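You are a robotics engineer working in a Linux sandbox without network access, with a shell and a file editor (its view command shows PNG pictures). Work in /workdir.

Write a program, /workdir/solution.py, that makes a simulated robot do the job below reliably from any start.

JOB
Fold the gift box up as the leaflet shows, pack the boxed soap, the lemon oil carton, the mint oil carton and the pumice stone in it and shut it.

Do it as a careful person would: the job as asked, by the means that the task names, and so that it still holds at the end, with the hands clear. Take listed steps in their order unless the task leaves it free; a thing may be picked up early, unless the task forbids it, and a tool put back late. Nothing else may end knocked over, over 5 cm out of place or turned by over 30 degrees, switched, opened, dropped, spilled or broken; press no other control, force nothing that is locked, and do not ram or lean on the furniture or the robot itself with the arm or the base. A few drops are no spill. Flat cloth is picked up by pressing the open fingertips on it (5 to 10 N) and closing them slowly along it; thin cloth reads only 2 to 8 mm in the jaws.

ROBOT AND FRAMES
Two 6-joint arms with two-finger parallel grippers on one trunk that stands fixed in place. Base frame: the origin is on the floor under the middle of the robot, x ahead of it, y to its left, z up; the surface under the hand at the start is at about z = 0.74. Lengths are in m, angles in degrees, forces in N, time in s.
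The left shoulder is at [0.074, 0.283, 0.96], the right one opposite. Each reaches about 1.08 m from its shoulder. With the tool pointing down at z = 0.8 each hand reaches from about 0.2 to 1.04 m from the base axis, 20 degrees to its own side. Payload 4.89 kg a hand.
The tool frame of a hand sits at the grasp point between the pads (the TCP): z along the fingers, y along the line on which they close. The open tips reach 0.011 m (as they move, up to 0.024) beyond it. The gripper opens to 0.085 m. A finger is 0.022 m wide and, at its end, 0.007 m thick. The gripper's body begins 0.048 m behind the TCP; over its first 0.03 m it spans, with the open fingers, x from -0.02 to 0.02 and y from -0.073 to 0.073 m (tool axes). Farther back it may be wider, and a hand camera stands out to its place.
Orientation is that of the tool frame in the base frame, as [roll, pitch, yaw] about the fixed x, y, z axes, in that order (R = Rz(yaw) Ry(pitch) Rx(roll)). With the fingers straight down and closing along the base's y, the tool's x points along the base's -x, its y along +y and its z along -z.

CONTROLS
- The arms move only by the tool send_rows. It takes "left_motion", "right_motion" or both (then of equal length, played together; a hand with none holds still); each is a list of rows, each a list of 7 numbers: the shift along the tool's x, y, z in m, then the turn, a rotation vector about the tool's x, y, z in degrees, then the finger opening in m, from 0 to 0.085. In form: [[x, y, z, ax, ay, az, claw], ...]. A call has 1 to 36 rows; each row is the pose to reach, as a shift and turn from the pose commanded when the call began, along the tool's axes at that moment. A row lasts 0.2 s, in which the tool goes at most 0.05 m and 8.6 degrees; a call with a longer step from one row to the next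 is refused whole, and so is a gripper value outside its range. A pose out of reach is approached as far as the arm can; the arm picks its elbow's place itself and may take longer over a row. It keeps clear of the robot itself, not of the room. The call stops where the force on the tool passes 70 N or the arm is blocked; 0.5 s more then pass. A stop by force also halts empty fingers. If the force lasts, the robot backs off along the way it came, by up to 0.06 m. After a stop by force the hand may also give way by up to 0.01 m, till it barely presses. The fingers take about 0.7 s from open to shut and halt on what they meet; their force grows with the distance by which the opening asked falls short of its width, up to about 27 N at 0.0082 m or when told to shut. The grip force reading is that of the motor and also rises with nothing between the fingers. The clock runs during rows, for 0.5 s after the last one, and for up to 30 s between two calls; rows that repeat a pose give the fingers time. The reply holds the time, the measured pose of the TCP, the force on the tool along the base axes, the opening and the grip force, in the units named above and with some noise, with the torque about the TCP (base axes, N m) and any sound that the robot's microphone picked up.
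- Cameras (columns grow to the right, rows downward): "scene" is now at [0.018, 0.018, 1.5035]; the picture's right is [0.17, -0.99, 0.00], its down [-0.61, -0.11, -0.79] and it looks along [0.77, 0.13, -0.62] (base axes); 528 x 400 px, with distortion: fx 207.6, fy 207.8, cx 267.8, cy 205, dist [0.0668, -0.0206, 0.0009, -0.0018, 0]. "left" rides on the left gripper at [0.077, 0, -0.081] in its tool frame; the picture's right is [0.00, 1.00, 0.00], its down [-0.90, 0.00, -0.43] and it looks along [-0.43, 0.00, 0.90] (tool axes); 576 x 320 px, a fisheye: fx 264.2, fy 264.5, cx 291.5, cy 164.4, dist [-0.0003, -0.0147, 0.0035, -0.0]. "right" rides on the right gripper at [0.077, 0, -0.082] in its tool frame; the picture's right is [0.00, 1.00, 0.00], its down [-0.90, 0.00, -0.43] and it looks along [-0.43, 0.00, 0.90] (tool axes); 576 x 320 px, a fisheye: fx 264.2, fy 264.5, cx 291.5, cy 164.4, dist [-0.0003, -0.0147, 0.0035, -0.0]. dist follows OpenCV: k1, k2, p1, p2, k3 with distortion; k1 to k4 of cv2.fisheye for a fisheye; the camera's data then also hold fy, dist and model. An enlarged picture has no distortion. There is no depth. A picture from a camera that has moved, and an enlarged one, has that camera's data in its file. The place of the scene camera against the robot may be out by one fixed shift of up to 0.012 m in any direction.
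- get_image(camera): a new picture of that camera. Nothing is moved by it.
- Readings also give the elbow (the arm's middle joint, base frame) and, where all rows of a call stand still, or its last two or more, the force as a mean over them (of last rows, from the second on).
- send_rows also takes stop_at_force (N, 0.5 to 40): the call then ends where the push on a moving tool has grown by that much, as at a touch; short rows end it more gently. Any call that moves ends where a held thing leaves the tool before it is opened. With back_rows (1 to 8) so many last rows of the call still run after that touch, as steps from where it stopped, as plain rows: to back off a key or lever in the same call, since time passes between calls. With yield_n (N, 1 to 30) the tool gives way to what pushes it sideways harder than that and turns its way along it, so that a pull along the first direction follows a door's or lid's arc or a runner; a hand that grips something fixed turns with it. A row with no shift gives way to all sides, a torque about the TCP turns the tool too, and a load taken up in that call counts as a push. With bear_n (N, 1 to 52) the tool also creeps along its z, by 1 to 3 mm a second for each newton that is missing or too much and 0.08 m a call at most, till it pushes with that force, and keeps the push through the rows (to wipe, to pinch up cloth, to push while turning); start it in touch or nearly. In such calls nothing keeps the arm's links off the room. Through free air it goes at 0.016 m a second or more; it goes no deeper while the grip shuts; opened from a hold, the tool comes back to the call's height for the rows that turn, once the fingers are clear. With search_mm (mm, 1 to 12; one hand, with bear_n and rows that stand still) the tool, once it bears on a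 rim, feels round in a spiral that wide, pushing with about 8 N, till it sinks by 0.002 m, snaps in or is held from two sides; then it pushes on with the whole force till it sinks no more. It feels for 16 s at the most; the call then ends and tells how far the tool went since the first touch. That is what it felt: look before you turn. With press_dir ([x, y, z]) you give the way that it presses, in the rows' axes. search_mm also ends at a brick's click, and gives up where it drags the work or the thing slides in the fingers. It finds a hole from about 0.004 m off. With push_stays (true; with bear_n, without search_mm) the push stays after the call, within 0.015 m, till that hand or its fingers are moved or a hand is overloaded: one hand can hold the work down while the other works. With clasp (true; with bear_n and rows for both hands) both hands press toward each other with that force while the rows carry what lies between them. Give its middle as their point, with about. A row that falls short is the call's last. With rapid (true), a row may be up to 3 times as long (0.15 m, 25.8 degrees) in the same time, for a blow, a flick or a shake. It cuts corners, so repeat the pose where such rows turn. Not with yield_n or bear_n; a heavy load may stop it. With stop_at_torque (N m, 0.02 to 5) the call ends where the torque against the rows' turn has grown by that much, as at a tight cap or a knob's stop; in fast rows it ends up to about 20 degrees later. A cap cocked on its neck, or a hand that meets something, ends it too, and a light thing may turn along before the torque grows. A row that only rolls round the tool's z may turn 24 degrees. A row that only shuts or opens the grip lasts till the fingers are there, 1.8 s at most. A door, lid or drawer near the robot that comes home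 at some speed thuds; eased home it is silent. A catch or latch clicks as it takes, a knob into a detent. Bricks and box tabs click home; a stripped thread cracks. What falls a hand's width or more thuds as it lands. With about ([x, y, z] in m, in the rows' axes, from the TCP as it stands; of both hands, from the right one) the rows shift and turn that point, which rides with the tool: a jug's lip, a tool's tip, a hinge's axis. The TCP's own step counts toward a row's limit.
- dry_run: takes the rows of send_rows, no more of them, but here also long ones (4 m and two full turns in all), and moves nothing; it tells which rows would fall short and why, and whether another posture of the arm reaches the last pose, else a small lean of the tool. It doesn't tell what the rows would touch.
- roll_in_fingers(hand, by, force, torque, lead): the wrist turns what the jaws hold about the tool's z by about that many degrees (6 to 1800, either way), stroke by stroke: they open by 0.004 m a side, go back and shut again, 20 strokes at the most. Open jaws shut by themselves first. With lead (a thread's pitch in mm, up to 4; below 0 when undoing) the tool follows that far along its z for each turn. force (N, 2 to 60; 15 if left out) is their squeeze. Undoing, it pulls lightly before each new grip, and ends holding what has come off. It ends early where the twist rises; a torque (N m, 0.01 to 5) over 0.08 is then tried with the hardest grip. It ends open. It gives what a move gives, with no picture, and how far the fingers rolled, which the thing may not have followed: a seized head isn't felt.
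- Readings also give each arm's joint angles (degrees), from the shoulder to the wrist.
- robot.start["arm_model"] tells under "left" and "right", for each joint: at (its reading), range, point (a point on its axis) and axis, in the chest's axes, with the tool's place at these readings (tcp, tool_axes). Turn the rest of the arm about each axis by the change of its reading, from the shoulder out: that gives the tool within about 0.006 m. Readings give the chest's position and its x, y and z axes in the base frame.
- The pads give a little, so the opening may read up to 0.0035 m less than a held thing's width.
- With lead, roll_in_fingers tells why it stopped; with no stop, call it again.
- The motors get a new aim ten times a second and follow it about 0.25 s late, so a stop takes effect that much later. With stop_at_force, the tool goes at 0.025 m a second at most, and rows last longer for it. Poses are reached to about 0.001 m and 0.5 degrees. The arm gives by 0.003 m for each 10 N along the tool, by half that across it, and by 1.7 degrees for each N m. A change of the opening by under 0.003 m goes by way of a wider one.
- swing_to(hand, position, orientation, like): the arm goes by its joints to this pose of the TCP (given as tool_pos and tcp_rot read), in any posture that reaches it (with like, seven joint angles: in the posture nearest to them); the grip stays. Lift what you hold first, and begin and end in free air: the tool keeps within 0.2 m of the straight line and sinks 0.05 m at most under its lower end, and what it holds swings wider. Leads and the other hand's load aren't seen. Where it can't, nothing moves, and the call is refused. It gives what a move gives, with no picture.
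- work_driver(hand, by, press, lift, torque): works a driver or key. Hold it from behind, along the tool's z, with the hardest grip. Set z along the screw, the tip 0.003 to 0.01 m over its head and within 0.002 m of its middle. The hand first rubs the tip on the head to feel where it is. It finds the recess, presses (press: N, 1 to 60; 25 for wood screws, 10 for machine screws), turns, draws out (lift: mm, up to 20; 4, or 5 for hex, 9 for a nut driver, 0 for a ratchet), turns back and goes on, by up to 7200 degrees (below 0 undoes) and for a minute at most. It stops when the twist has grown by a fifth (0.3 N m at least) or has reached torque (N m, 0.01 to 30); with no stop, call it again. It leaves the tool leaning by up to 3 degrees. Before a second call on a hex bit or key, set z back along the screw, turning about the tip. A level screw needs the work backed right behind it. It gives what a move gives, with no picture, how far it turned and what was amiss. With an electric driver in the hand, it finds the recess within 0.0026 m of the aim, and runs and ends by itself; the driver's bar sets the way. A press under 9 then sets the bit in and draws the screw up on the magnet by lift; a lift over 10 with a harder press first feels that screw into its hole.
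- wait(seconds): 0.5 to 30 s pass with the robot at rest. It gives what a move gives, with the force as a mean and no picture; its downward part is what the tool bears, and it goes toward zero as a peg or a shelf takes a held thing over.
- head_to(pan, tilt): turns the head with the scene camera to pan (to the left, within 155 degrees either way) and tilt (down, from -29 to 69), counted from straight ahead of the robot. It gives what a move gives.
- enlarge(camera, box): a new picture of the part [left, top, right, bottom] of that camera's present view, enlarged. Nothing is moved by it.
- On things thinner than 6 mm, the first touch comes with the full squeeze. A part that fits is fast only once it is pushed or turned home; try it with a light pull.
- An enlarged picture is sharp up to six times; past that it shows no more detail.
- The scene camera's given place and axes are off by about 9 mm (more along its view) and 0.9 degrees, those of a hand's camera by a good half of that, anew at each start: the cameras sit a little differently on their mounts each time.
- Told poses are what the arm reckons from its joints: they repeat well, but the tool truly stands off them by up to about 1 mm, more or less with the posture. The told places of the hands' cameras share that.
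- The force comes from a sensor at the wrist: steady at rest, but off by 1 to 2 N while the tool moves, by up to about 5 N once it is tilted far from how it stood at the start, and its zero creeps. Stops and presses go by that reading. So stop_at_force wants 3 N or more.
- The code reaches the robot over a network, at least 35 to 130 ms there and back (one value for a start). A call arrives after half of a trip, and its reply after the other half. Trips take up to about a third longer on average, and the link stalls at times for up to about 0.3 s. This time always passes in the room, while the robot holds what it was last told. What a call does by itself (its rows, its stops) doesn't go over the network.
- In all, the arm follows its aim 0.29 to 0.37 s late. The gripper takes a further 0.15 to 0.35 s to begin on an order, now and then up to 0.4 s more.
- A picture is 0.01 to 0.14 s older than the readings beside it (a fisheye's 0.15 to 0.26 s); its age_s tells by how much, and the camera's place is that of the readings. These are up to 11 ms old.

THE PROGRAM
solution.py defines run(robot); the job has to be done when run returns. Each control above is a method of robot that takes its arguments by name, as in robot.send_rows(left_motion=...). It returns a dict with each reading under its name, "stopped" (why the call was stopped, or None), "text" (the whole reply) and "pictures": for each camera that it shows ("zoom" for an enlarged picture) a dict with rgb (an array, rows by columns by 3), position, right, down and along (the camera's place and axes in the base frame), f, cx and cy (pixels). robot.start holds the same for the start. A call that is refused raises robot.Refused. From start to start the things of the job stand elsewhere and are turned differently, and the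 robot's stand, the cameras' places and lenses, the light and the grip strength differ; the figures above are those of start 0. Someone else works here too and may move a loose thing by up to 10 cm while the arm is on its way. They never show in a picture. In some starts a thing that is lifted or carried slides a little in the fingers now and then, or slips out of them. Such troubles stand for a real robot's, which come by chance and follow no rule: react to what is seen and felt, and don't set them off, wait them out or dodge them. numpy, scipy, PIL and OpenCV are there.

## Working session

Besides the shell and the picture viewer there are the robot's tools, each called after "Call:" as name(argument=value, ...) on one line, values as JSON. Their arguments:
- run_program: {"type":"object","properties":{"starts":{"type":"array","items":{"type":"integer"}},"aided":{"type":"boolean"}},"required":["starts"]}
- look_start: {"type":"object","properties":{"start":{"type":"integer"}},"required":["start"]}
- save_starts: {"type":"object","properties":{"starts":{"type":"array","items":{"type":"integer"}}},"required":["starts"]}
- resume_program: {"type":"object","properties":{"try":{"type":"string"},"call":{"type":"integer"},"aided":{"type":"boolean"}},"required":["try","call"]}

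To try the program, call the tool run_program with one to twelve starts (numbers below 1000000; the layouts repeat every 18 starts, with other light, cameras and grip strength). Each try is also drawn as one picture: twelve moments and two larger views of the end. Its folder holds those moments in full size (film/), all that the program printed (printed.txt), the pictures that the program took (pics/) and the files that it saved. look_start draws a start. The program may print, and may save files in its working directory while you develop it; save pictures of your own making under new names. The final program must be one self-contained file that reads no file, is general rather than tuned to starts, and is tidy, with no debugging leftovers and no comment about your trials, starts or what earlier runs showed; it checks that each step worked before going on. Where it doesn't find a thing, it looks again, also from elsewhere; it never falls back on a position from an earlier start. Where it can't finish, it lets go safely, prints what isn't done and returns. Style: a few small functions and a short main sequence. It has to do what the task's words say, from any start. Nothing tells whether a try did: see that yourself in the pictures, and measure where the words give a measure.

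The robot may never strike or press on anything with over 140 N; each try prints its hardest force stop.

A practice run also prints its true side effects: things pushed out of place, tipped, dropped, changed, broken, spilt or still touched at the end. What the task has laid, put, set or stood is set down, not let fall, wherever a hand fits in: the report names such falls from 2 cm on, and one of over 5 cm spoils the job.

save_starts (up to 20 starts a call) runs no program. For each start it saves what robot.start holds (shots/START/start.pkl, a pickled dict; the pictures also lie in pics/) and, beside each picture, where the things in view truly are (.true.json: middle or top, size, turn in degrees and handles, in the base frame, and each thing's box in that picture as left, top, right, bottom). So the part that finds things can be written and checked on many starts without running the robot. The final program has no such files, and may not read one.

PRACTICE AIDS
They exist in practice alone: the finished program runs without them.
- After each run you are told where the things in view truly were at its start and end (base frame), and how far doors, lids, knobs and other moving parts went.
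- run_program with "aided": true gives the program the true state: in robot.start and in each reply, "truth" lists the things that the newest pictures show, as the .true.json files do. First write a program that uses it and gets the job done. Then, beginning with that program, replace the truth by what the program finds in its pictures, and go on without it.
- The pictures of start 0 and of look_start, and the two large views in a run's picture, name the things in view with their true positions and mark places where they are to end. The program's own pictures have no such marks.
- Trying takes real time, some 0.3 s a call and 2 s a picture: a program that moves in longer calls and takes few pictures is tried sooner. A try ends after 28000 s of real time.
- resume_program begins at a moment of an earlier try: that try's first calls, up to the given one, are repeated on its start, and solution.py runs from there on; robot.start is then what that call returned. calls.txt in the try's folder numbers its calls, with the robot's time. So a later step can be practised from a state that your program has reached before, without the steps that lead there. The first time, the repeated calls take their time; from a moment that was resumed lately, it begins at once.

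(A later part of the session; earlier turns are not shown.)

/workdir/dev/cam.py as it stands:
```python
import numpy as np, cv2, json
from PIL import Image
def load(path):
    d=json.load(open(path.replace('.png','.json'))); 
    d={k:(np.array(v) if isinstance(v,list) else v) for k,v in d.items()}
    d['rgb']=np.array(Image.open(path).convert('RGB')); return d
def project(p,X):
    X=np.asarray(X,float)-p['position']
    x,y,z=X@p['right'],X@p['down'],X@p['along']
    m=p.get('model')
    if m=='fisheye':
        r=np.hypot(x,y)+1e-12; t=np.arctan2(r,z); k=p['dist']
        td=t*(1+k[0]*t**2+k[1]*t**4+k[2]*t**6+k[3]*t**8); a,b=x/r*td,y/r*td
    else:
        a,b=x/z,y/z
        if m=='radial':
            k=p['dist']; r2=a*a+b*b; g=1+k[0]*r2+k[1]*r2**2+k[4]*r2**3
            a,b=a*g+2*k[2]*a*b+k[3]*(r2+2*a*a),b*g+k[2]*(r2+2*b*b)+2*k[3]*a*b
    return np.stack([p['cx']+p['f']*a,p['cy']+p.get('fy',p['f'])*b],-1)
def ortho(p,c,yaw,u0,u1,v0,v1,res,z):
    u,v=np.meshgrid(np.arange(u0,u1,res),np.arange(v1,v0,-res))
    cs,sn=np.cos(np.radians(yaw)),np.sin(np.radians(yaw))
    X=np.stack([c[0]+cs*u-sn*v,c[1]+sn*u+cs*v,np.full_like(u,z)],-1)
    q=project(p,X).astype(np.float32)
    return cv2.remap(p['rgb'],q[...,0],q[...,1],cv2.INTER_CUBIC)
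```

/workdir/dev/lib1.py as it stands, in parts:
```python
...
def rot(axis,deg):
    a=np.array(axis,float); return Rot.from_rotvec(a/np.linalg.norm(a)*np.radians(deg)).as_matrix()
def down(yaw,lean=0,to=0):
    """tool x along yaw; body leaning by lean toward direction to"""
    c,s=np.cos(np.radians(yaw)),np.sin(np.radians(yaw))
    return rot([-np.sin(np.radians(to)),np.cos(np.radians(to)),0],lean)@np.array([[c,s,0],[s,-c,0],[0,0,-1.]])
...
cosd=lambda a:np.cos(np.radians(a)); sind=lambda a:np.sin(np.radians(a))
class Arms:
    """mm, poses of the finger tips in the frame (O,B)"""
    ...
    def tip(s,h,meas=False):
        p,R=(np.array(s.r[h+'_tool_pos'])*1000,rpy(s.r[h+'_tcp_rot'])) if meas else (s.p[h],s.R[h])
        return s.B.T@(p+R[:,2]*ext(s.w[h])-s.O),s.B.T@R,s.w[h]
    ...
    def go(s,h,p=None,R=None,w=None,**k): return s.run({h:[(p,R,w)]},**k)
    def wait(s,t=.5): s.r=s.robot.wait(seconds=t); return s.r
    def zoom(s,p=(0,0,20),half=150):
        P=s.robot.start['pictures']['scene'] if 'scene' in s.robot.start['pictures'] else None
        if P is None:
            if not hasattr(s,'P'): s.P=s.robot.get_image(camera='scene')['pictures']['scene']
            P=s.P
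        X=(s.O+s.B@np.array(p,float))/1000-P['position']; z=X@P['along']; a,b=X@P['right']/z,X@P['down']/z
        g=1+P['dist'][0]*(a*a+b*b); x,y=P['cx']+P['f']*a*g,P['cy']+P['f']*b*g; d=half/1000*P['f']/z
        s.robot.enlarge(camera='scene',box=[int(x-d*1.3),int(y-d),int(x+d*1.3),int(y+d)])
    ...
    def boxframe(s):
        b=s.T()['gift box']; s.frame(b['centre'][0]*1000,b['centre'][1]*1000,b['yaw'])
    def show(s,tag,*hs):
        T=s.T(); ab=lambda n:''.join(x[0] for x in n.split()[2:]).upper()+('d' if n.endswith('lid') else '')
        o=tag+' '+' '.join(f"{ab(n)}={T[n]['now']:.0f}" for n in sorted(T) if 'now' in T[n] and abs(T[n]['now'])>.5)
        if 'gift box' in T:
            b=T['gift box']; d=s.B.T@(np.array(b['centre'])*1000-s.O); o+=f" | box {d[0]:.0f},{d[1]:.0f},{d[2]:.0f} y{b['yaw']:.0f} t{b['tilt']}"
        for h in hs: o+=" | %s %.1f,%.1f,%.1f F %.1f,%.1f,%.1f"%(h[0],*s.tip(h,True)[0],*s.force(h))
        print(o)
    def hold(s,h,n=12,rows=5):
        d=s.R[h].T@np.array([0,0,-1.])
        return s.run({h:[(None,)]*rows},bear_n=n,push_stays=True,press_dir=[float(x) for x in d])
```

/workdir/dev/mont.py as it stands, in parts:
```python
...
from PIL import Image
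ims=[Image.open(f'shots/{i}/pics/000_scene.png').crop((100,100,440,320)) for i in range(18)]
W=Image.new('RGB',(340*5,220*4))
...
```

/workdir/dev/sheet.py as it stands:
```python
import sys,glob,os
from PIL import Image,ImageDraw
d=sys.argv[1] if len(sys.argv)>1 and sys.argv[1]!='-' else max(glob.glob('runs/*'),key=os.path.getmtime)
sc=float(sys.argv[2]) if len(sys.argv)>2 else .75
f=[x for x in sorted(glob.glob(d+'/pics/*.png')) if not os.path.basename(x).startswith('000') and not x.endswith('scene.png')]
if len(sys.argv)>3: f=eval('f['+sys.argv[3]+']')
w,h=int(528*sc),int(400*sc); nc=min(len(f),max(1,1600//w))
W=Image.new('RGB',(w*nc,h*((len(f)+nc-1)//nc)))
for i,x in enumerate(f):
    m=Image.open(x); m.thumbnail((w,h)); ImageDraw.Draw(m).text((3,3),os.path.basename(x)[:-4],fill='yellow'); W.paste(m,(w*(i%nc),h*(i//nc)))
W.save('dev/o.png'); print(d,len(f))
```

Call:
run_program(starts=[13], aided=true)

```text
start 13: the program ran to its end; ended at 113 s after 80 calls; force stops 0; side effects: bath box is still touched; bath box left side is still touched; picture: runs/012_start13/film.png
truly, at the start (base frame, m): gift box middle [0.739, 0.205, 0.741], turned -79.0 degrees; boxed soap middle [0.951, -0.003, 0.762], turned -88.0 degrees; gift box inside top [0.74, 0.205, 0.743], turned -79.0 degrees; lemon oil carton middle [0.837, 0.001, 0.764], turned -8.0 degrees; mint oil carton middle [0.833, -0.094, 0.764], turned 3.0 degrees; pumice stone middle [0.948, -0.113, 0.76], turned -12.0 degrees; gift box inner wall middle [0.599, 0.178, 0.741], turned to -0.0 degrees (shut 90.0, open 0.0); gift box wall top middle [0.623, 0.183, 0.741], turned to -0.0 degrees (shut 90.0, open 0.0); gift box left front ear middle [0.624, 0.298, 0.741], turned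 to -0.0 degrees (shut 90.0, open 0.0); goods board middle [0.89, -0.051, 0.744], turned -92.0 degrees; gift box front wall middle [0.647, 0.187, 0.741], turned to -0.0 degrees (shut 90.0, open 0.0); gift box right front ear middle [0.666, 0.076, 0.741], turned to -0.0 degrees (shut 90.0, open 0.0); gift box right side middle [0.76, 0.094, 0.741], turned to 0.0 degrees (shut 90.0, open 0.0); gift box left side middle [0.717, 0.316, 0.741], turned to 0.0 degrees (shut 90.0, open 0.0); gift box right back ear middle [0.851, 0.111, 0.741], turned to 0.0 degrees (shut 90.0, open 0.0)
truly, at the end (base frame, m): gift box middle [0.741, 0.205, 0.741], turned -79.0 degrees; boxed soap middle [0.951, -0.003, 0.762], turned -88.0 degrees; gift box inside top [0.743, 0.205, 0.743], turned -79.0 degrees; lemon oil carton middle [0.837, 0.001, 0.764], turned -8.0 degrees; mint oil carton middle [0.833, -0.094, 0.764], turned 3.0 degrees; gift box left side middle [0.72, 0.316, 0.741], turned to 0.0 degrees (shut 90.0, open 0.0); gift box right side middle [0.762, 0.094, 0.742], turned to 0.1 degrees (shut 90.0, open 0.0); gift box left back ear middle [0.811, 0.333, 0.741], turned to 0.1 degrees (shut 90.0, open 0.0); gift box back wall middle [0.832, 0.222, 0.741], turned to 0.1 degrees (shut 90.0, open 0.0); gift box front wall middle [0.649, 0.188, 0.741], turned to 0.0 degrees (shut 90.0, open 0.0); gift box left front ear middle [0.626, 0.298, 0.742], turned to -0.0 degrees (shut 90.0, open 0.0); gift box right back ear middle [0.853, 0.111, 0.742], turned to 0.1 degrees (shut 90.0, open 0.0); gift box right front ear middle [0.668, 0.076, 0.742], turned to 0.0 degrees (shut 90.0, open 0.0); gift box wall top middle [0.625, 0.183, 0.742], turned to -0.0 degrees (shut 90.0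, open 0.0); gift box inner wall middle [0.601, 0.178, 0.742], turned to -0.0 degrees (shut 90.0, open 0.0); gift box left lid wing middle [0.902, 0.34, 0.742], turned to -0.0 degrees (shut 90.0, open 0.0)
truly, parts that move: gift box inner wall turns from 90 (shut) to 0 (open) degrees: -0 at the start, -0 to -0 on the way, -0 at the end; gift box wall top turns from 90 (shut) to 0 (open) degrees: -0 at the start, -0 to -0 on the way, -0 at the end; gift box left front ear turns from 90 (shut) to 0 (open) degrees: -0 at the start, -0 to -0 on the way, -0 at the end; gift box front wall turns from 90 (shut) to 0 (open) degrees: -0 at the start, -0 to -0 on the way, 0 at the end; gift box right front ear turns from 90 (shut) to 0 (open) degrees: -0 at the start, -0 to -0 on the way, 0 at the end; gift box right side turns from 90 (shut) to 0 (open) degrees: 0 at the start, 0 to 0.1 on the way, 0.1 at the end; gift box left side turns from 90 (shut) to 0 (open) degrees: 0 at the start, 0 to 8.4 on the way, 0 at the end; gift box right back ear turns from 90 (shut) to 0 (open) degrees: 0 at the start, 0 to 0.1 on the way, 0.1 at the end
-79 t0
 push3 LS=1 | box 0,1,1 y-79 t0 | l -145.1,0.3,0.6 F -9.3,0.4,-0.2
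   a2 LS=2 | box 0,1,1 y-79 t0 | l -145.1,0.6,1.5 F -9.4,-0.2,-0.7
   a5 LS=5 | box 0,1,1 y-79 t0 | l -144.8,0.6,3.6 F -8.3,2.2,-1.4
   a9 LS=8 | box 0,1,1 y-79 t0 | l -144.7,0.6,6.5 F -6.1,1.8,-2.2
   rel LS=1 | box 0,1,1 y-79 t0
y touch LS=1 | box 0,1,1 y-79 t0 | l -146.0,0.2,-0.1 F -0.5,1.3,1.5
edge  | box 0,1,1 y-79 t0 | l -140.0,0.1,0.1 F -2.0,0.5,0.5
 push0.5 LS=1 | box 0,1,1 y-79 t0 | l -139.9,0.4,0.5 F -2.6,1.1,-0.2
   a2 LS=1 | box 0,1,1 y-79 t0 | l -139.7,-0.3,2.5 F 0.1,0.4,0.2
   a5 LS=1 | box 0,1,1 y-79 t0 | l -139.7,0.1,4.3 F -0.7,0.4,-0.4
   a9 LS=1 | box 0,1,1 y-79 t0 | l -139.2,-0.2,8.2 F -0.4,0.2,-0.1
   rel LS=1 | box 0,1,1 y-79 t0
 push1.5  | box 0,1,1 y-79 t0 | l -138.7,0.0,2.2 F -1.6,-0.6,3.0
   a2  | box 0,1,1 y-79 t0 | l -138.2,0.4,2.5 F -1.2,-1.6,3.1
   a5  | box 0,1,1 y-79 t0 | l -138.1,0.2,3.0 F 0.0,0.2,-0.4
   a9  | box 0,1,1 y-79 t0 | l -138.0,0.2,6.5 F -0.2,0.1,-0.1
   rel  | box 0,1,1 y-79 t0
 push3  | box 0,1,1 y-79 t0 | l -139.5,0.3,-0.2 F -6.8,-0.7,1.0
   a2 LS=1 | box 0,1,1 y-79 t0 | l -139.5,0.5,0.9 F -6.7,-0.4,-0.9
   a5 LS=4 | box 0,1,1 y-79 t0 | l -139.2,0.4,2.9 F -6.8,-0.8,-0.8
   a9 LS=8 | box 0,1,1 y-79 t0 | l -138.8,0.7,6.1 F -6.4,-0.4,-2.0
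   rel  | box 0,2,1 y-79 t0
in touch  | box 0,2,1 y-79 t0 | l -109.8,0.5,3.7 F -0.1,0.2,-0.2
edge LS=1 | box 0,2,1 y-79 t0 | l -103.9,0.6,4.4 F -1.6,1.0,-0.2
 push0.5  | box 0,2,1 y-79 t0 | l -103.7,0.5,4.2 F -3.0,1.7,-0.1
   a2 LS=2 | box 0,2,1 y-79 t0 | l -103.7,0.2,5.0 F -3.5,2.0,-1.0
   a5 LS=4 | box 0,2,1 y-79 t0 | l -103.6,0.0,7.1 F -3.2,1.5,-1.8
   a9 LS=1 | box 0,2,1 y-79 t0 | l -102.5,-0.3,10.5 F 0.2,0.6,-0.4
   rel LS=1 | box 0,2,1 y-79 t0
 push1.5 LS=1 | box 0,2,1 y-79 t0 | l -103.5,-0.5,4.0 F -4.7,-0.1,0.1
   a2 LS=2 | box 0,2,1 y-79 t0 | l -103.6,-0.1,5.3 F -3.3,1.8,-1.3
   a5 LS=4 | box 0,2,1 y-79 t0 | l -103.7,-0.3,7.2 F -3.5,1.5,-1.0
   a9 LS=8 | box 0,2,1 y-79 t0 | l -103.0,-0.5,9.8 F -5.0,-0.8,-2.2
   rel  | box 0,2,1 y-79 t0
 push3  | box 0,2,1 y-79 t0 | l -103.1,-1.0,4.1 F -7.2,-1.2,-0.1
   a2 LS=2 | box 0,2,1 y-79 t0 | l -103.1,-0.8,5.2 F -8.0,-1.2,-0.8
   a5 LS=4 | box 0,2,1 y-79 t0 | l -102.7,-0.6,7.0 F -8.1,-0.7,-0.7
   a9 LS=8 | box 0,2,1 y-79 t0 | l -102.7,-0.3,9.7 F -6.5,-1.3,-2.3
   rel  | box 0,2,1 y-79 t0
fr  | box 0,2,1 y-79 t0 | l -99.3,-0.9,2.4 F -1.4,-2.9,6.0
fr  | box 0,2,1 y-79 t0 | l -99.0,6.5,2.6 F 1.1,-2.6,4.6
fr  | box 0,2,1 y-79 t0 | l -99.4,13.8,2.9 F 0.6,-3.7,6.0
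```

```bash
cd /workdir; head -14 runs/012_start13/printed.txt
```

```text
press  | box 0,0,1 y-79 t0 | r 30.4,-0.1,2.9 F 3.9,-6.6,19.2
x touch  | box 0,0,1 y-79 t0 | l -150.6,-0.8,-0.1 F 0.2,1.3,1.9
edge  | box 0,0,1 y-79 t0 | l -145.3,-0.0,0.2 F -1.2,0.6,0.2
 push0.5  | box 0,0,1 y-79 t0 | l -145.3,0.4,0.7 F -1.2,0.1,-0.1
   a2 LS=1 | box 0,0,1 y-79 t0 | l -145.4,0.1,2.2 F -0.9,0.7,-0.2
   a5 LS=2 | box 0,0,1 y-79 t0 | l -145.4,0.7,3.7 F -3.1,0.3,-0.7
   a9 LS=1 | box 0,0,1 y-79 t0 | l -144.3,0.3,7.4 F -0.3,0.7,-0.3
   rel LS=1 | box 0,0,1 y-79 t0
 push1.5 LS=1 | box 0,0,1 y-79 t0 | l -145.5,0.5,0.4 F -4.6,0.3,0.0
   a2 LS=2 | box 0,0,1 y-79 t0 | l -145.4,0.6,1.6 F -3.8,2.0,-1.2
   a5 LS=5 | box 0,0,1 y-79 t0 | l -145.4,0.5,3.5 F -4.4,0.0,-1.8
   a9 LS=7 | box 0,0,1 y-79 t0 | l -144.9,0.3,6.4 F -4.7,0.1,-1.8
   rel LS=1 | box 0,1,1 y-79 t0
 push3 LS=1 | box 0,1,1 y-79 t0 | l -145.1,0.3,0.6 F -9.3,0.4,-0.2
```

```bash
cd /workdir; cat dev/lib1.py > solution.py; cat >> solution.py <<'E'
def run(robot):
    A=Arms(robot); A.boxframe()
    A.run({Rr:[((40,0,150),down(0,25,0),0)],L:[((-152,0,150),down(180),0)]})
    A.run({Rr:[((40,0,10),)],L:[((-152,0,8),)]})
    A.hold(Rr,22); A.show('press',Rr)
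    u0=-151
    A.go(L,(u0,0,-3),stop_at_force=3,v=3)
    z=A.tip(L)[0][2]+.6; A.go(L,(u0,0,z))
    A.go(L,(u0+12,0,z),stop_at_force=3,v=1); A.show('edge',L)
    e=A.tip(L)[0][0]
    A.go(L,(e+4,0,z)); A.show('push',L)
    for a in (5,10,15,20,25,30,40):
        A.go(L,(e+4+43.5*(1-cosd(a)),0,z+43.5*sind(a)),v=1.5); A.show(f'a{a}',L)
    A.zoom()
    A.go(L,(-160,0,25),v=5); A.wait(.6); A.show('   rel'); A.go(L,(-160,0,3))
    for u,h in [(-135,3),(-120,20),(-104,25),(-94,25),(-84,25),(-74,25),(-66,22)]:
        A.go(L,(u,0,h),v=5); A.wait(.6); A.show(f'u{u}',L)
        if u in(-104,-74): A.zoom()
        A.go(L,(-150,0,h),v=10); A.wait(.6); A.show('   rel')
        A.go(L,(-150,0,5))
    A.wait(20); A.show('20s')
E
```

```text
(no output)
```

Call:
run_program(starts=[13], aided=true)

```text
start 13: the program ran to its end; ended at 107 s after 56 calls; force stops 0; side effects: bath box is still touched; picture: runs/013_start13/film.png
truly, at the start (base frame, m): gift box middle [0.739, 0.205, 0.741], turned -79.0 degrees; boxed soap middle [0.951, -0.003, 0.762], turned -88.0 degrees; gift box inside top [0.74, 0.205, 0.743], turned -79.0 degrees; lemon oil carton middle [0.837, 0.001, 0.764], turned -8.0 degrees; mint oil carton middle [0.833, -0.094, 0.764], turned 3.0 degrees; pumice stone middle [0.948, -0.113, 0.76], turned -12.0 degrees; gift box inner wall middle [0.599, 0.178, 0.741], turned to -0.0 degrees (shut 90.0, open 0.0); gift box wall top middle [0.623, 0.183, 0.741], turned to -0.0 degrees (shut 90.0, open 0.0); gift box left front ear middle [0.624, 0.298, 0.741], turned to -0.0 degrees (shut 90.0, open 0.0); goods board middle [0.89, -0.051, 0.744], turned -92.0 degrees; gift box front wall middle [0.647, 0.187, 0.741], turned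 to -0.0 degrees (shut 90.0, open 0.0); gift box right front ear middle [0.666, 0.076, 0.741], turned to -0.0 degrees (shut 90.0, open 0.0); gift box right side middle [0.76, 0.094, 0.741], turned to 0.0 degrees (shut 90.0, open 0.0); gift box left side middle [0.717, 0.316, 0.741], turned to 0.0 degrees (shut 90.0, open 0.0); gift box right back ear middle [0.851, 0.111, 0.741], turned to 0.0 degrees (shut 90.0, open 0.0)
truly, at the end (base frame, m): gift box middle [0.742, 0.203, 0.741], turned -79.0 degrees; boxed soap middle [0.951, -0.003, 0.762], turned -88.0 degrees; gift box inside top [0.744, 0.203, 0.743], turned -79.0 degrees; lemon oil carton middle [0.837, 0.001, 0.764], turned -8.0 degrees; mint oil carton middle [0.833, -0.094, 0.764], turned 3.0 degrees; gift box left side middle [0.721, 0.314, 0.742], turned to 0.7 degrees (shut 90.0, open 0.0); gift box right side middle [0.763, 0.091, 0.742], turned to 0.1 degrees (shut 90.0, open 0.0); gift box left front ear middle [0.627, 0.295, 0.742], turned to -0.0 degrees (shut 90.0, open 0.0); gift box left back ear middle [0.811, 0.331, 0.742], turned to 0.0 degrees (shut 90.0, open 0.0); gift box back wall middle [0.833, 0.22, 0.741], turned to 0.1 degrees (shut 90.0, open 0.0); gift box front wall middle [0.65, 0.185, 0.742], turned to 0.0 degrees (shut 90.0, open 0.0); gift box right back ear middle [0.854, 0.109, 0.742], turned to 0.1 degrees (shut 90.0, open 0.0); gift box right front ear middle [0.67, 0.074, 0.742], turned to 0.0 degrees (shut 90.0, open 0.0); gift box wall top middle [0.626, 0.18, 0.742], turned to -0.0 degrees (shut 90.0, open 0.0); gift box inner wall middle [0.602, 0.176, 0.742], turned to -0.0 degrees (shut 90.0, open 0.0); gift box lid middle [0.92, 0.237, 0.742], turned to -0.1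 degrees (shut 90.0, open 0.0)
truly, parts that move: gift box inner wall turns from 90 (shut) to 0 (open) degrees: -0 at the start, -0 to -0 on the way, -0 at the end; gift box wall top turns from 90 (shut) to 0 (open) degrees: -0 at the start, -0 to -0 on the way, -0 at the end; gift box left front ear turns from 90 (shut) to 0 (open) degrees: -0 at the start, -0 to -0 on the way, -0 at the end; gift box front wall turns from 90 (shut) to 0 (open) degrees: -0 at the start, -0 to -0 on the way, 0 at the end; gift box right front ear turns from 90 (shut) to 0 (open) degrees: -0 at the start, -0 to -0 on the way, 0 at the end; gift box right side turns from 90 (shut) to 0 (open) degrees: 0 at the start, 0 to 0.1 on the way, 0.1 at the end; gift box left side turns from 90 (shut) to 0 (open) degrees: 0 at the start, 0 to 16.4 on the way, 0.7 at the end; gift box right back ear turns from 90 (shut) to 0 (open) degrees: 0 at the start, 0 to 0.1 on the way, 0.1 at the end
press  | box 0,0,1 y-79 t0 | r 39.8,0.4,7.0 F 3.5,-7.4,21.6
edge  | box 0,0,1 y-79 t0 | l -145.4,0.1,0.2 F -0.9,0.6,-0.2
push  | box 0,0,1 y-79 t0 | l -144.7,0.7,0.4 F -10.0,0.2,0.9
a5 LS=5 | box 1,1,1 y-79 t0 | l -144.4,0.6,4.4 F -8.2,2.0,-1.1
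a10 LS=9 | box 1,1,1 y-79 t0 | l -143.8,0.7,7.3 F -8.1,0.4,-2.7
a15 LS=13 | box 1,1,1 y-79 t0 | l -142.9,0.8,10.8 F -10.0,0.0,-2.6
a20 LS=16 | box 1,1,1 y-79 t0 | l -142.1,0.6,13.8 F -9.2,0.3,-2.2
a25  | box 1,1,1 y-79 t0 | l -137.1,0.1,18.5 F -0.6,0.4,-0.3
a30  | box 1,1,1 y-79 t0 | l -135.1,0.3,22.3 F -0.1,0.2,-0.3
a40  | box 1,1,1 y-79 t0 | l -130.9,0.4,28.1 F -0.4,0.5,-0.5
   rel  | box 1,1,1 y-79 t0
u-135  | box 4,2,1 y-79 t0 | l -141.1,1.3,2.6 F -17.0,0.0,1.8
   rel LS=1 | box 4,2,1 y-79 t0
u-120 LS=1 | box 4,2,1 y-79 t0 | l -120.1,0.6,19.6 F -0.4,0.3,-0.4
   rel LS=1 | box 4,2,1 y-79 t0
u-104 LS=1 | box 4,2,1 y-79 t0 | l -104.3,0.5,24.2 F -0.8,-0.0,0.1
   rel LS=1 | box 4,2,1 y-79 t0
u-94 LS=1 | box 4,2,1 y-79 t0 | l -94.3,1.2,24.4 F -0.3,0.1,0.1
   rel LS=1 | box 4,2,1 y-79 t0
u-84 LS=1 | box 4,2,1 y-79 t0 | l -84.7,0.3,24.7 F -0.2,0.1,0.0
   rel LS=1 | box 4,2,1 y-79 t0
u-74 LS=1 | box 4,2,1 y-79 t0 | l -74.1,1.2,24.6 F -0.4,0.3,-0.1
   rel LS=1 | box 4,2,1 y-79 t0
u-66 LS=1 | box 4,2,1 y-79 t0 | l -66.3,0.7,21.4 F -0.4,-0.2,-0.1
   rel LS=1 | box 4,2,1 y-79 t0
20s LS=1 | box 3,3,1 y-79 t0
```

```bash
cd /workdir; cat dev/lib1.py > solution.py; cat >> solution.py <<'E'
def run(robot):
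    A=Arms(robot); A.boxframe()
    A.run({Rr:[((40,0,150),down(0,25,0),0)],L:[((-152,0,150),down(180),0)]})
    A.run({Rr:[((40,0,12),)],L:[((-152,0,8),)]})
    A.hold(Rr,32); A.show('press',Rr)
    u0=-151
    A.go(L,(u0,0,-3),stop_at_force=3,v=3)
    z=A.tip(L)[0][2]+.6; A.go(L,(u0,0,z))
    A.go(L,(u0+12,0,z),stop_at_force=3,v=1); A.show('edge',L)
    e=A.tip(L)[0][0]
    A.go(L,(e+6.5,0,z)); A.show('push',L)
    P=lambda a:((e+43.5-(43.5-6.5)*cosd(a),0,z+(43.5-6.5)*sind(a)),)
    for aa in ((4,8,12,16,20),(25,30,35,40),(45,50,55)):
        A.run({L:[P(a) for a in aa]}); A.show(f'a{aa[-1]}',L)
    A.zoom()
    A.go(L,(-160,0,40),v=3); A.wait(.6); A.show('   rel'); A.go(L,(-160,0,3))
    A.go(L,(-146,0,3)); A.zoom()
    A.go(L,(-160,0,3))
    # other side
    A.run({Rr:[((40,0,80),)],L:[((-152,0,80),)]})
    A.run({L:[((-40,0,80),down(180,25,180),0)],Rr:[((152,0,80),down(0),40)]})
    A.run({L:[((-40,0,12),)],Rr:[((152,0,8),)]})
    A.hold(L,25)
    u0=152; h=Rr
    # fingers at v=+-23; A is the one at v=+23
    R0=rot([0,0,1],4)@down(0); A.go(h,None,R0)
    A.go(h,(u0,0,-3),stop_at_force=3,v=3)
    z=A.tip(h)[0][2]+.6; A.go(h,(u0,0,z))
    A.go(h,(u0-14,0,z),stop_at_force=3,v=1); A.show('edge',h)
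    e=A.tip(h)[0][0]-26*sind(4)
    def pose(a,push,roll,yaw,lean=0):
        R=rot([0,1,0],lean)@rot([0,0,1],yaw)@rot([1,0,0],roll)@down(0)
        pa=np.array([e-11-push-43.5*(1-cosd(a)),26,z+43.5*sind(a)])
        return (pa-R@np.array([-11,-26,0]),R)
    A.run({h:[pose(0,3,0,4)]}); A.show('push',h)
    A.run({h:[pose(a,3.5,a*.8,4) for a in (3,6,9,12)]}); A.show('lift',h)
    A.run({h:[pose(12,3.5,9.6,y) for y in (2,0,-2,-4)]}); A.show('over',h); A.zoom()
    p,R,_=A.tip(h); pb=p+R@np.array([-11,26,0])
    def poseB(a,lean):
        Q=rot([0,1,0],lean)@R
        c=pb+[0,0,9]+43.5*np.array([cosd(a)-cosd(12),0,sind(a)-sind(12)])
        return (c-Q@np.array([-11,26,-9]),Q)
    for aa in ((16,20,24),(28,32,36,40),(45,50,55,60)):
        A.run({h:[poseB(a,min(25,a-12)) for a in aa]}); A.show(f'b{aa[-1]}',h)
    A.zoom()
    A.go(h,A.tip(h)[0]+[50,0,0],v=3); A.wait(.6); A.show('   rel')
E
```

```text
(no output)
```

Call:
run_program(starts=[15], aided=true)

```text
start 15: the program ran to its end; ended at 55 s after 35 calls; force stops 0; side effects: bath box is still touched; picture: runs/014_start15/film.png
truly, at the start (base frame, m): gift box middle [0.805, 0.26, 0.741], turned -74.0 degrees; boxed soap middle [0.875, -0.159, 0.762], turned -175.0 degrees; gift box inside top [0.807, 0.26, 0.743], turned -74.0 degrees; lemon oil carton middle [0.873, -0.044, 0.764], turned -95.0 degrees; mint oil carton middle [0.778, -0.046, 0.764], turned -84.0 degrees; pumice stone middle [0.765, -0.161, 0.76], turned -99.0 degrees; gift box inner wall middle [0.668, 0.22, 0.741], turned to 0.0 degrees (shut 90.0, open 0.0); gift box wall top middle [0.691, 0.227, 0.741], turned to -0.0 degrees (shut 90.0, open 0.0); gift box left front ear middle [0.682, 0.342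, 0.741], turned to -0.0 degrees (shut 90.0, open 0.0); gift box front wall middle [0.715, 0.234, 0.741], turned to -0.0 degrees (shut 90.0, open 0.0); gift box left side middle [0.774, 0.368, 0.741], turned to 0.0 degrees (shut 90.0, open 0.0); gift box right front ear middle [0.744, 0.125, 0.741], turned to -0.0 degrees (shut 90.0, open 0.0); gift box right side middle [0.836, 0.151, 0.741], turned to 0.0 degrees (shut 90.0, open 0.0); goods board middle [0.824, -0.1, 0.744], turned -179.0 degrees; gift box left back ear middle [0.863, 0.394, 0.741], turned to 0.0 degrees (shut 90.0, open 0.0); gift box back wall middle [0.895, 0.285, 0.741], turned to -0.0 degrees (shut 90.0, open 0.0)
truly, at the end (base frame, m): gift box middle [0.809, 0.262, 0.741], turned -74.0 degrees; boxed soap middle [0.875, -0.159, 0.762], turned -175.0 degrees; gift box inside top [0.811, 0.262, 0.743], turned -74.0 degrees; lemon oil carton middle [0.873, -0.044, 0.764], turned -95.0 degrees; mint oil carton middle [0.778, -0.046, 0.764], turned -84.0 degrees; pumice stone middle [0.765, -0.161, 0.76], turned -99.0 degrees; gift box left side middle [0.778, 0.371, 0.742], turned to 1.4 degrees (shut 90.0, open 0.0); gift box right side middle [0.84, 0.153, 0.742], turned to 0.1 degrees (shut 90.0, open 0.0); gift box front wall middle [0.72, 0.236, 0.742], turned to 0.1 degrees (shut 90.0, open 0.0); gift box left front ear middle [0.687, 0.344, 0.742], turned to 0.0 degrees (shut 90.0, open 0.0); gift box right front ear middle [0.749, 0.127, 0.742], turned to 0.0 degrees (shut 90.0, open 0.0); gift box back wall middle [0.899, 0.287, 0.741], turned to 0.1 degrees (shut 90.0, open 0.0); gift box left back ear middle [0.867, 0.396, 0.742], turned to 0.0 degrees (shut 90.0, open 0.0);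 gift box wall top middle [0.696, 0.23, 0.742], turned to -0.0 degrees (shut 90.0, open 0.0); gift box inner wall middle [0.672, 0.223, 0.742], turned to -0.0 degrees (shut 90.0, open 0.0); gift box right back ear middle [0.929, 0.179, 0.742], turned to 0.1 degrees (shut 90.0, open 0.0)
truly, parts that move: gift box inner wall turns from 90 (shut) to 0 (open) degrees: 0 at the start, 0 to 0 on the way, -0 at the end; gift box wall top turns from 90 (shut) to 0 (open) degrees: -0 at the start, -0 to -0 on the way, -0 at the end; gift box left front ear turns from 90 (shut) to 0 (open) degrees: -0 at the start, -0 to -0 on the way, 0 at the end; gift box front wall turns from 90 (shut) to 0 (open) degrees: -0 at the start, -0 to 0.1 on the way, 0.1 at the end; gift box left side turns from 90 (shut) to 0 (open) degrees: 0 at the start, 0 to 1.4 on the way, 1.4 at the end; gift box right front ear turns from 90 (shut) to 0 (open) degrees: -0 at the start, -0 to -0 on the way, 0 at the end; gift box right side turns from 90 (shut) to 0 (open) degrees: 0 at the start, 0 to 0.1 on the way, 0.1 at the end; gift box left back ear turns from 90 (shut) to 0 (open) degrees: 0 at the start, 0 to 0 on the way, 0 at the end
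  >> ['right hand out of reach, approached as far as the arm can: row 16 (row 16: joint 3 at its end (1 is at the shoulder); short by 0.011 m and 2.0 degrees)']
press  | box 0,0,1 y-74 t0 | r 71.5,-32.8,6.4 F 0.7,-9.2,28.7
edge  | box 0,1,1 y-74 t0 | l -135.1,-11.1,2.0 F -0.3,-0.4,0.7
push  | box 0,1,1 y-74 t0 | l -128.0,-10.4,1.9 F -0.4,-0.2,0.5
a20  | box 0,1,1 y-74 t0 | l -125.6,-10.0,15.1 F -0.1,-0.1,-0.4
a40  | box 0,1,1 y-74 t0 | l -119.6,-9.4,25.6 F 0.0,-0.2,-0.2
a55  | box 0,1,1 y-74 t0 | l -112.3,-8.9,32.3 F -0.5,0.2,-0.4
   rel  | box 0,1,1 y-74 t0
  >> ['right hand out of reach, approached as far as the arm can: row 2 (row 2: joint 3 at its end (1 is at the shoulder); short by 0.011 m and 0.0 degrees)']
  >> ['right hand out of reach, approached as far as the arm can: row 1 (row 1: joint 3 at its end (1 is at the shoulder); short by 0.012 m and 0.0 degrees)']
edge LS=1 | box -1,4,1 y-74 t0 | r 165.3,-24.0,-0.2 F -0.5,-2.0,1.2
  >> ['right hand out of reach, approached as far as the arm can: row 1 (row 1: joint 3 at its end (1 is at the shoulder); short by 0.012 m and 4.0 degrees)']
push LS=1 | box -1,4,1 y-74 t0 | r 165.7,-23.1,-0.1 F -0.1,-1.3,2.0
lift LS=1 | box -1,4,1 y-74 t0 | r 164.9,-21.6,3.9 F 0.3,0.4,0.9
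over LS=1 | box -1,4,1 y-74 t0 | r 161.4,-22.8,4.2 F 0.7,0.2,0.3
b24 LS=1 | box -1,4,1 y-74 t0 | r 157.1,-20.2,9.7 F -1.0,-0.2,-0.3
b40 LS=1 | box -1,4,1 y-74 t0 | r 149.2,-19.7,17.4 F -1.2,-0.7,-0.5
b60 LS=1 | box -1,4,1 y-74 t0 | r 136.8,-17.1,26.9 F -1.1,-1.2,-0.1
   rel LS=1 | box -1,4,1 y-74 t0
```

```bash
cd /workdir; cat > dev/lay.py <<'E'
import sys; sys.path.insert(0,'dev')
from cam import *
W=Image.new('RGB',(6*320,3*330))
for i in range(18):
    p=load(f'shots/{i}/pics/000_scene.png')
    # image: right = -y, up = +x
    o=np.ascontiguousarray(ortho(p,(0,0),-90,-.9,.7,-0.15,1.5,.005,.74)) if i!=9 else np.ascontiguousarray(ortho(p,(0,0),-90,-.6,1.,-0.15,1.5,.005,.74))
    u0=-.9 if i!=9 else -.6
    px=lambda x,y:(int((-y-u0)/.005),int((1.5-x)/.005))
    for s in (1,-1): cv2.circle(o,px(.06,s*.42),int(.927/.005),(255,0,0) if s<0 else (0,0,255),1)
    for x in (.5,.6,1.0): cv2.line(o,px(x,1),px(x,-1),(255,255,0),1)
    cv2.line(o,px(0,0),px(1.5,0),(255,255,0),1)
    cv2.putText(o,str(i),(5,20),0,.7,(255,255,255),2)
    W.paste(Image.fromarray(o),(320*(i%6),330*(i//6)))
W.save('dev/o.png')
E
python3 dev/lay.py
```

```text
(no output)
```

View /workdir/dev/o.png

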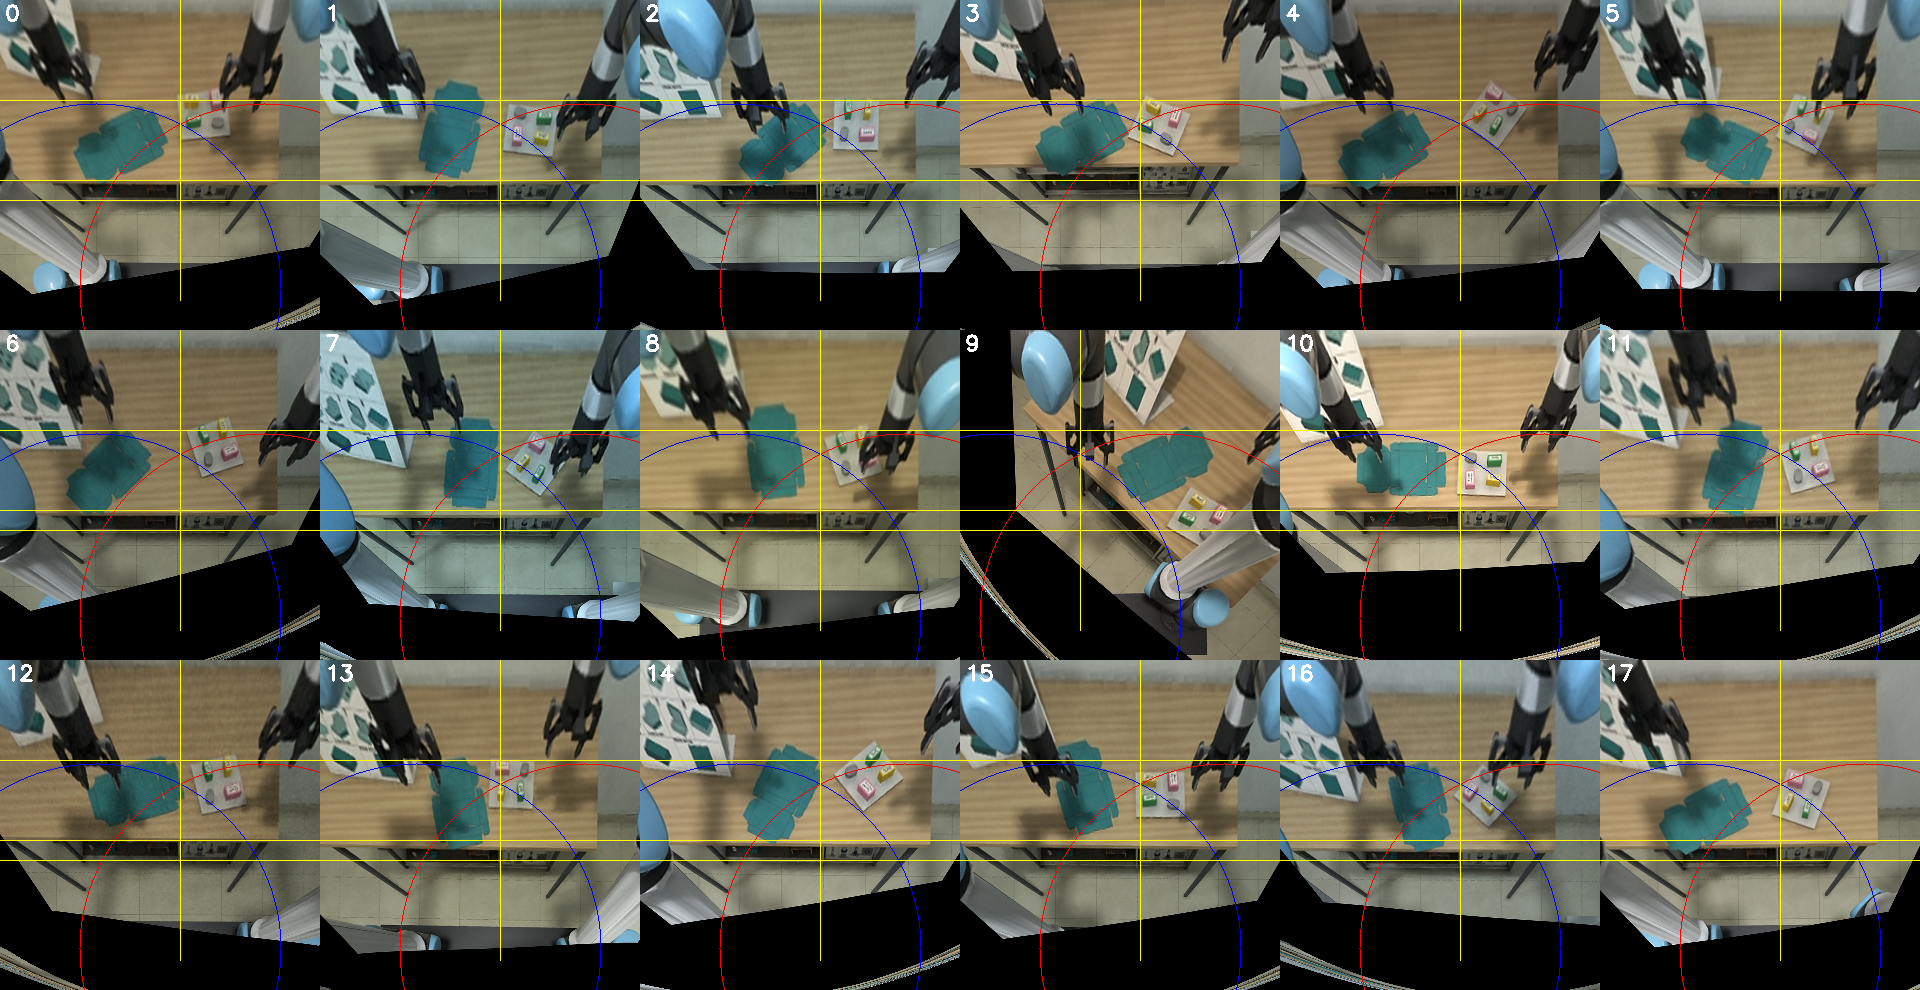

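```bash
cd /workdir; cat dev/lib1.py > solution.py; cat >> solution.py <<'E'
def run(robot):
    A=Arms(robot); A.boxframe()
    A.run({Rr:[((40,0,150),down(-45,35,-45),0)],L:[((-154,0,150),down(180),40)]})
    A.run({Rr:[((40,0,14),)],L:[((-154,0,8),)]})
    A.hold(Rr,22); A.show('press',Rr)
    u0=-154; h=L
    F=rot([0,0,1],180)
    R0=F@rot([0,0,1],4)@down(0); A.go(h,None,R0)
    A.go(h,(u0,0,-3),stop_at_force=3,v=3)
    z=A.tip(h)[0][2]+.6; A.go(h,(u0,0,z))
    A.go(h,(u0+14,0,z),stop_at_force=3,v=1); A.show('edge',h)
    e=-A.tip(h)[0][0]-26*sind(4)
    def pose(a,push,roll,yaw,lean=0):
        R=rot([0,1,0],lean)@rot([0,0,1],yaw)@rot([1,0,0],roll)@down(0)
        pa=np.array([e-11-push-43.5*(1-cosd(a)),26,z+43.5*sind(a)])
        return (F@(pa-R@np.array([-11,-26,0])),F@R)
    A.run({h:[pose(0,3.5,0,4)]}); A.show('push',h)
    A.run({h:[pose(a,4,a*.8,4) for a in (3,6,9,12)]}); A.show('lift',h)
    A.run({h:[pose(12,4,9.6,y) for y in (2,0,-2,-4)]}); A.show('over',h); A.zoom()
    p,R,_=A.tip(h); p=F@p; R=F@R; pb=p+R@np.array([-11,26,0])
    def poseB(a,lean):
        Q=rot([0,1,0],lean)@R
        c=pb+[2,0,9]+43.5*np.array([cosd(a)-cosd(12),0,sind(a)-sind(12)])
        return (F@(c-Q@np.array([-11,26,-9])),F@Q)
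    for aa in ((16,20,24),(28,32,36,40),(45,50,55,60)):
        A.run({h:[poseB(a,min(25,a-12)) for a in aa]}); A.show(f'b{aa[-1]}',h)
    A.zoom()
    A.go(h,A.tip(h)[0]+[-50,0,0],v=3); A.wait(.6); A.show('   rel')
    A.go(L,(-165,0,25),down(180),0); A.go(L,(-165,0,2))
    for u,h in [(-120,20),(-104,25),(-94,25),(-84,25),(-74,25),(-66,22)]:
        A.go(L,(-130,0,4),v=5)
        A.go(L,(u,0,h),v=5); A.wait(.6); A.show(f'u{u}',L)
        if u in(-104,-74): A.zoom()
        A.go(L,(-150,0,h),v=10); A.wait(.6); A.show('   rel')
        A.go(L,(-150,0,5))
    A.wait(20); A.show('20s')
E
```

```text
(no output)
```

Call:
run_program(starts=[13], aided=true)

```text
start 13: the program ran to its end; ended at 112 s after 58 calls; force stops 0; side effects: bath box is still touched; picture: runs/015_start13/film.png
truly, at the start (base frame, m): gift box middle [0.739, 0.205, 0.741], turned -79.0 degrees; boxed soap middle [0.951, -0.003, 0.762], turned -88.0 degrees; gift box inside top [0.74, 0.205, 0.743], turned -79.0 degrees; lemon oil carton middle [0.837, 0.001, 0.764], turned -8.0 degrees; mint oil carton middle [0.833, -0.094, 0.764], turned 3.0 degrees; pumice stone middle [0.948, -0.113, 0.76], turned -12.0 degrees; gift box inner wall middle [0.599, 0.178, 0.741], turned to -0.0 degrees (shut 90.0, open 0.0); gift box wall top middle [0.623, 0.183, 0.741], turned to -0.0 degrees (shut 90.0, open 0.0); gift box left front ear middle [0.624, 0.298, 0.741], turned to -0.0 degrees (shut 90.0, open 0.0); goods board middle [0.89, -0.051, 0.744], turned -92.0 degrees; gift box front wall middle [0.647, 0.187, 0.741], turned to -0.0 degrees (shut 90.0, open 0.0); gift box right front ear middle [0.666, 0.076, 0.741], turned to -0.0 degrees (shut 90.0,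 open 0.0); gift box right side middle [0.76, 0.094, 0.741], turned to 0.0 degrees (shut 90.0, open 0.0); gift box left side middle [0.717, 0.316, 0.741], turned to 0.0 degrees (shut 90.0, open 0.0); gift box right back ear middle [0.851, 0.111, 0.741], turned to 0.0 degrees (shut 90.0, open 0.0)
truly, at the end (base frame, m): gift box middle [0.741, 0.203, 0.741], turned -79.0 degrees; boxed soap middle [0.951, -0.003, 0.762], turned -88.0 degrees; gift box inside top [0.743, 0.203, 0.743], turned -79.0 degrees; lemon oil carton middle [0.837, 0.001, 0.764], turned -8.0 degrees; mint oil carton middle [0.833, -0.094, 0.764], turned 3.0 degrees; pumice stone middle [0.948, -0.113, 0.76], turned -12.0 degrees; gift box left side middle [0.723, 0.296, 0.763], turned to 82.3 degrees (shut 90.0, open 0.0); gift box right side middle [0.762, 0.092, 0.742], turned to 0.1 degrees (shut 90.0, open 0.0); gift box front wall middle [0.649, 0.186, 0.742], turned to 0.0 degrees (shut 90.0, open 0.0); gift box left back ear middle [0.813, 0.317, 0.762], turned to -8.3 degrees (shut 90.0, open 0.0); gift box left front ear middle [0.629, 0.282, 0.762], turned to -8.3 degrees (shut 90.0, open 0.0); gift box right front ear middle [0.669, 0.074, 0.742], turned to 0.0 degrees (shut 90.0, open 0.0); gift box back wall middle [0.833, 0.221, 0.741], turned to 0.1 degrees (shut 90.0, open 0.0); gift box wall top middle [0.625, 0.181, 0.742], turned to -0.0 degrees (shut 90.0, open 0.0); gift box right back ear middle [0.853, 0.11, 0.742], turned to 0.1 degrees (shut 90.0, open 0.0); gift box inner wall middle [0.601, 0.176, 0.742], turned to -0.0 degrees (shut 90.0, open 0.0)
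truly, parts that move: gift box inner wall turns from 90 (shut) to 0 (open) degrees: -0 at the start, -0 to -0 on the way, -0 at the end; gift box wall top turns from 90 (shut) to 0 (open) degrees: -0 at the start, -0 to -0 on the way, -0 at the end; gift box left front ear turns from 90 (shut) to 0 (open) degrees: -0 at the start, -24.4 to -0 on the way, -8.3 at the end; gift box front wall turns from 90 (shut) to 0 (open) degrees: -0 at the start, -0 to -0 on the way, 0 at the end; gift box right front ear turns from 90 (shut) to 0 (open) degrees: -0 at the start, -0 to -0 on the way, 0 at the end; gift box right side turns from 90 (shut) to 0 (open) degrees: 0 at the start, 0 to 0.1 on the way, 0.1 at the end; gift box left side turns from 90 (shut) to 0 (open) degrees: 0 at the start, 0 to 145 on the way, 82.3 at the end; gift box right back ear turns from 90 (shut) to 0 (open) degrees: 0 at the start, 0 to 0.1 on the way, 0.1 at the end
press  | box 0,0,1 y-79 t0 | r 40.0,-0.1,8.6 F 4.9,-5.3,21.4
edge  | box 0,0,1 y-79 t0 | l -147.3,0.3,0.9 F -1.1,0.6,-0.5
push  | box 0,0,1 y-79 t0 | l -146.9,0.4,0.7 F -8.6,1.5,0.5
lift LS=10 | box 0,0,1 y-79 t0 | l -145.6,-0.3,4.6 F -7.7,1.3,-2.8
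over LS=12 | box 2,1,1 y-79 t0 | l -143.6,2.4,5.4 F -13.4,2.6,-1.5
b24 LS=23 | box 2,1,1 y-79 t0 | l -140.2,0.6,11.3 F -7.2,4.0,-2.0
b40 LS=42 | box 2,1,1 y-79 t0 | l -131.1,0.7,20.3 F -7.5,1.9,-0.1
b60 LS=64 | box 2,1,1 y-79 t0 | l -118.0,-0.2,29.6 F -4.8,2.7,-1.3
   rel LS=30 | box 2,1,1 y-79 t0
u-120 LS=62 | box 2,1,1 y-79 t0 | l -121.5,0.4,18.0 F -3.5,-0.0,-1.9
   rel LS=32 | box 2,1,1 y-79 t0
u-104 LS=84 | box 2,1,1 y-79 t0 | l -105.9,0.8,23.0 F -3.4,0.4,-1.8
   rel LS=44 | box 2,1,1 y-79 t0
u-94 LS=104 | box 2,1,1 y-79 t0 | l -96.7,0.6,22.7 F -6.6,0.1,-2.1
   rel LS=54 | box 2,1,1 y-79 t0
u-84 LS=127 | box 2,1,1 y-79 t0 | l -84.9,1.0,24.6 F -4.2,-1.2,0.6
   rel LS=67 | box 1,1,1 y-79 t0
u-74 LBE=-7 LFE=-7 LS=138 | box 1,1,1 y-79 t0 | l -76.2,1.5,25.4 F -7.1,1.2,2.3
   rel LBE=-1 LFE=-1 LS=76 | box 1,1,1 y-79 t0
u-66 LBE=-24 LFE=-24 LS=145 | box 2,2,1 y-79 t0 | l -69.7,2.1,24.0 F -10.3,1.3,4.4
   rel LBE=-8 LFE=-8 LS=82 | box 2,2,1 y-79 t0
20s LBE=-8 LFE=-8 LS=82 | box 2,2,1 y-79 t0
```

```bash
cd /workdir
cat dev/lib1.py > solution.py; cat >> solution.py <<'E'
def run(robot):
    A=Arms(robot); A.boxframe(); A.show('s',L,Rr)
    R=down(90); w=70; hw=w/2+6
    A.go(L,(-160,0,80)); A.go(L,(-125-hw,-103,80),R,w)
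    A.go(L,(-125-hw,-103,20)); 
    for u,v in [(-95,-105),(-75,-100),(-62,-85),(-58,-65),(-60,-45)]:
        A.go(L,(u-hw,v,20),v=6); A.show(f'{u},{v}',L)
    A.zoom()
    A.go(L,(-92,-35,20),None,45,v=3); A.wait(1); A.show('45',L)
    for w in (30,20,12,0):
        A.go(L,(-92,-35,20),None,w,v=3); A.wait(1.5); A.show(f'w{w} %.1f %.1f'%(A.r['left_width']*1000,A.r['left_finger_force']),L)
        if w==0: A.zoom()
        A.go(L,(-92,-35,20),None,40,v=3); A.wait(1); A.go(L,(-92,-35,60),v=10); A.wait(1);  A.show('   rel')
        if w==0: break
        A.go(L,(-125-hw,-103,60),None,70); A.go(L,(-80-hw,-105,20))
        A.run({L:[((u-hw,v,20),) for u,v in [(-75,-100),(-62,-85),(-58,-65),(-60,-45)]]},v=8)
        A.go(L,(-92,-35,20),None,45,v=3)
    A.zoom()
E
```

```text
(no output)
```

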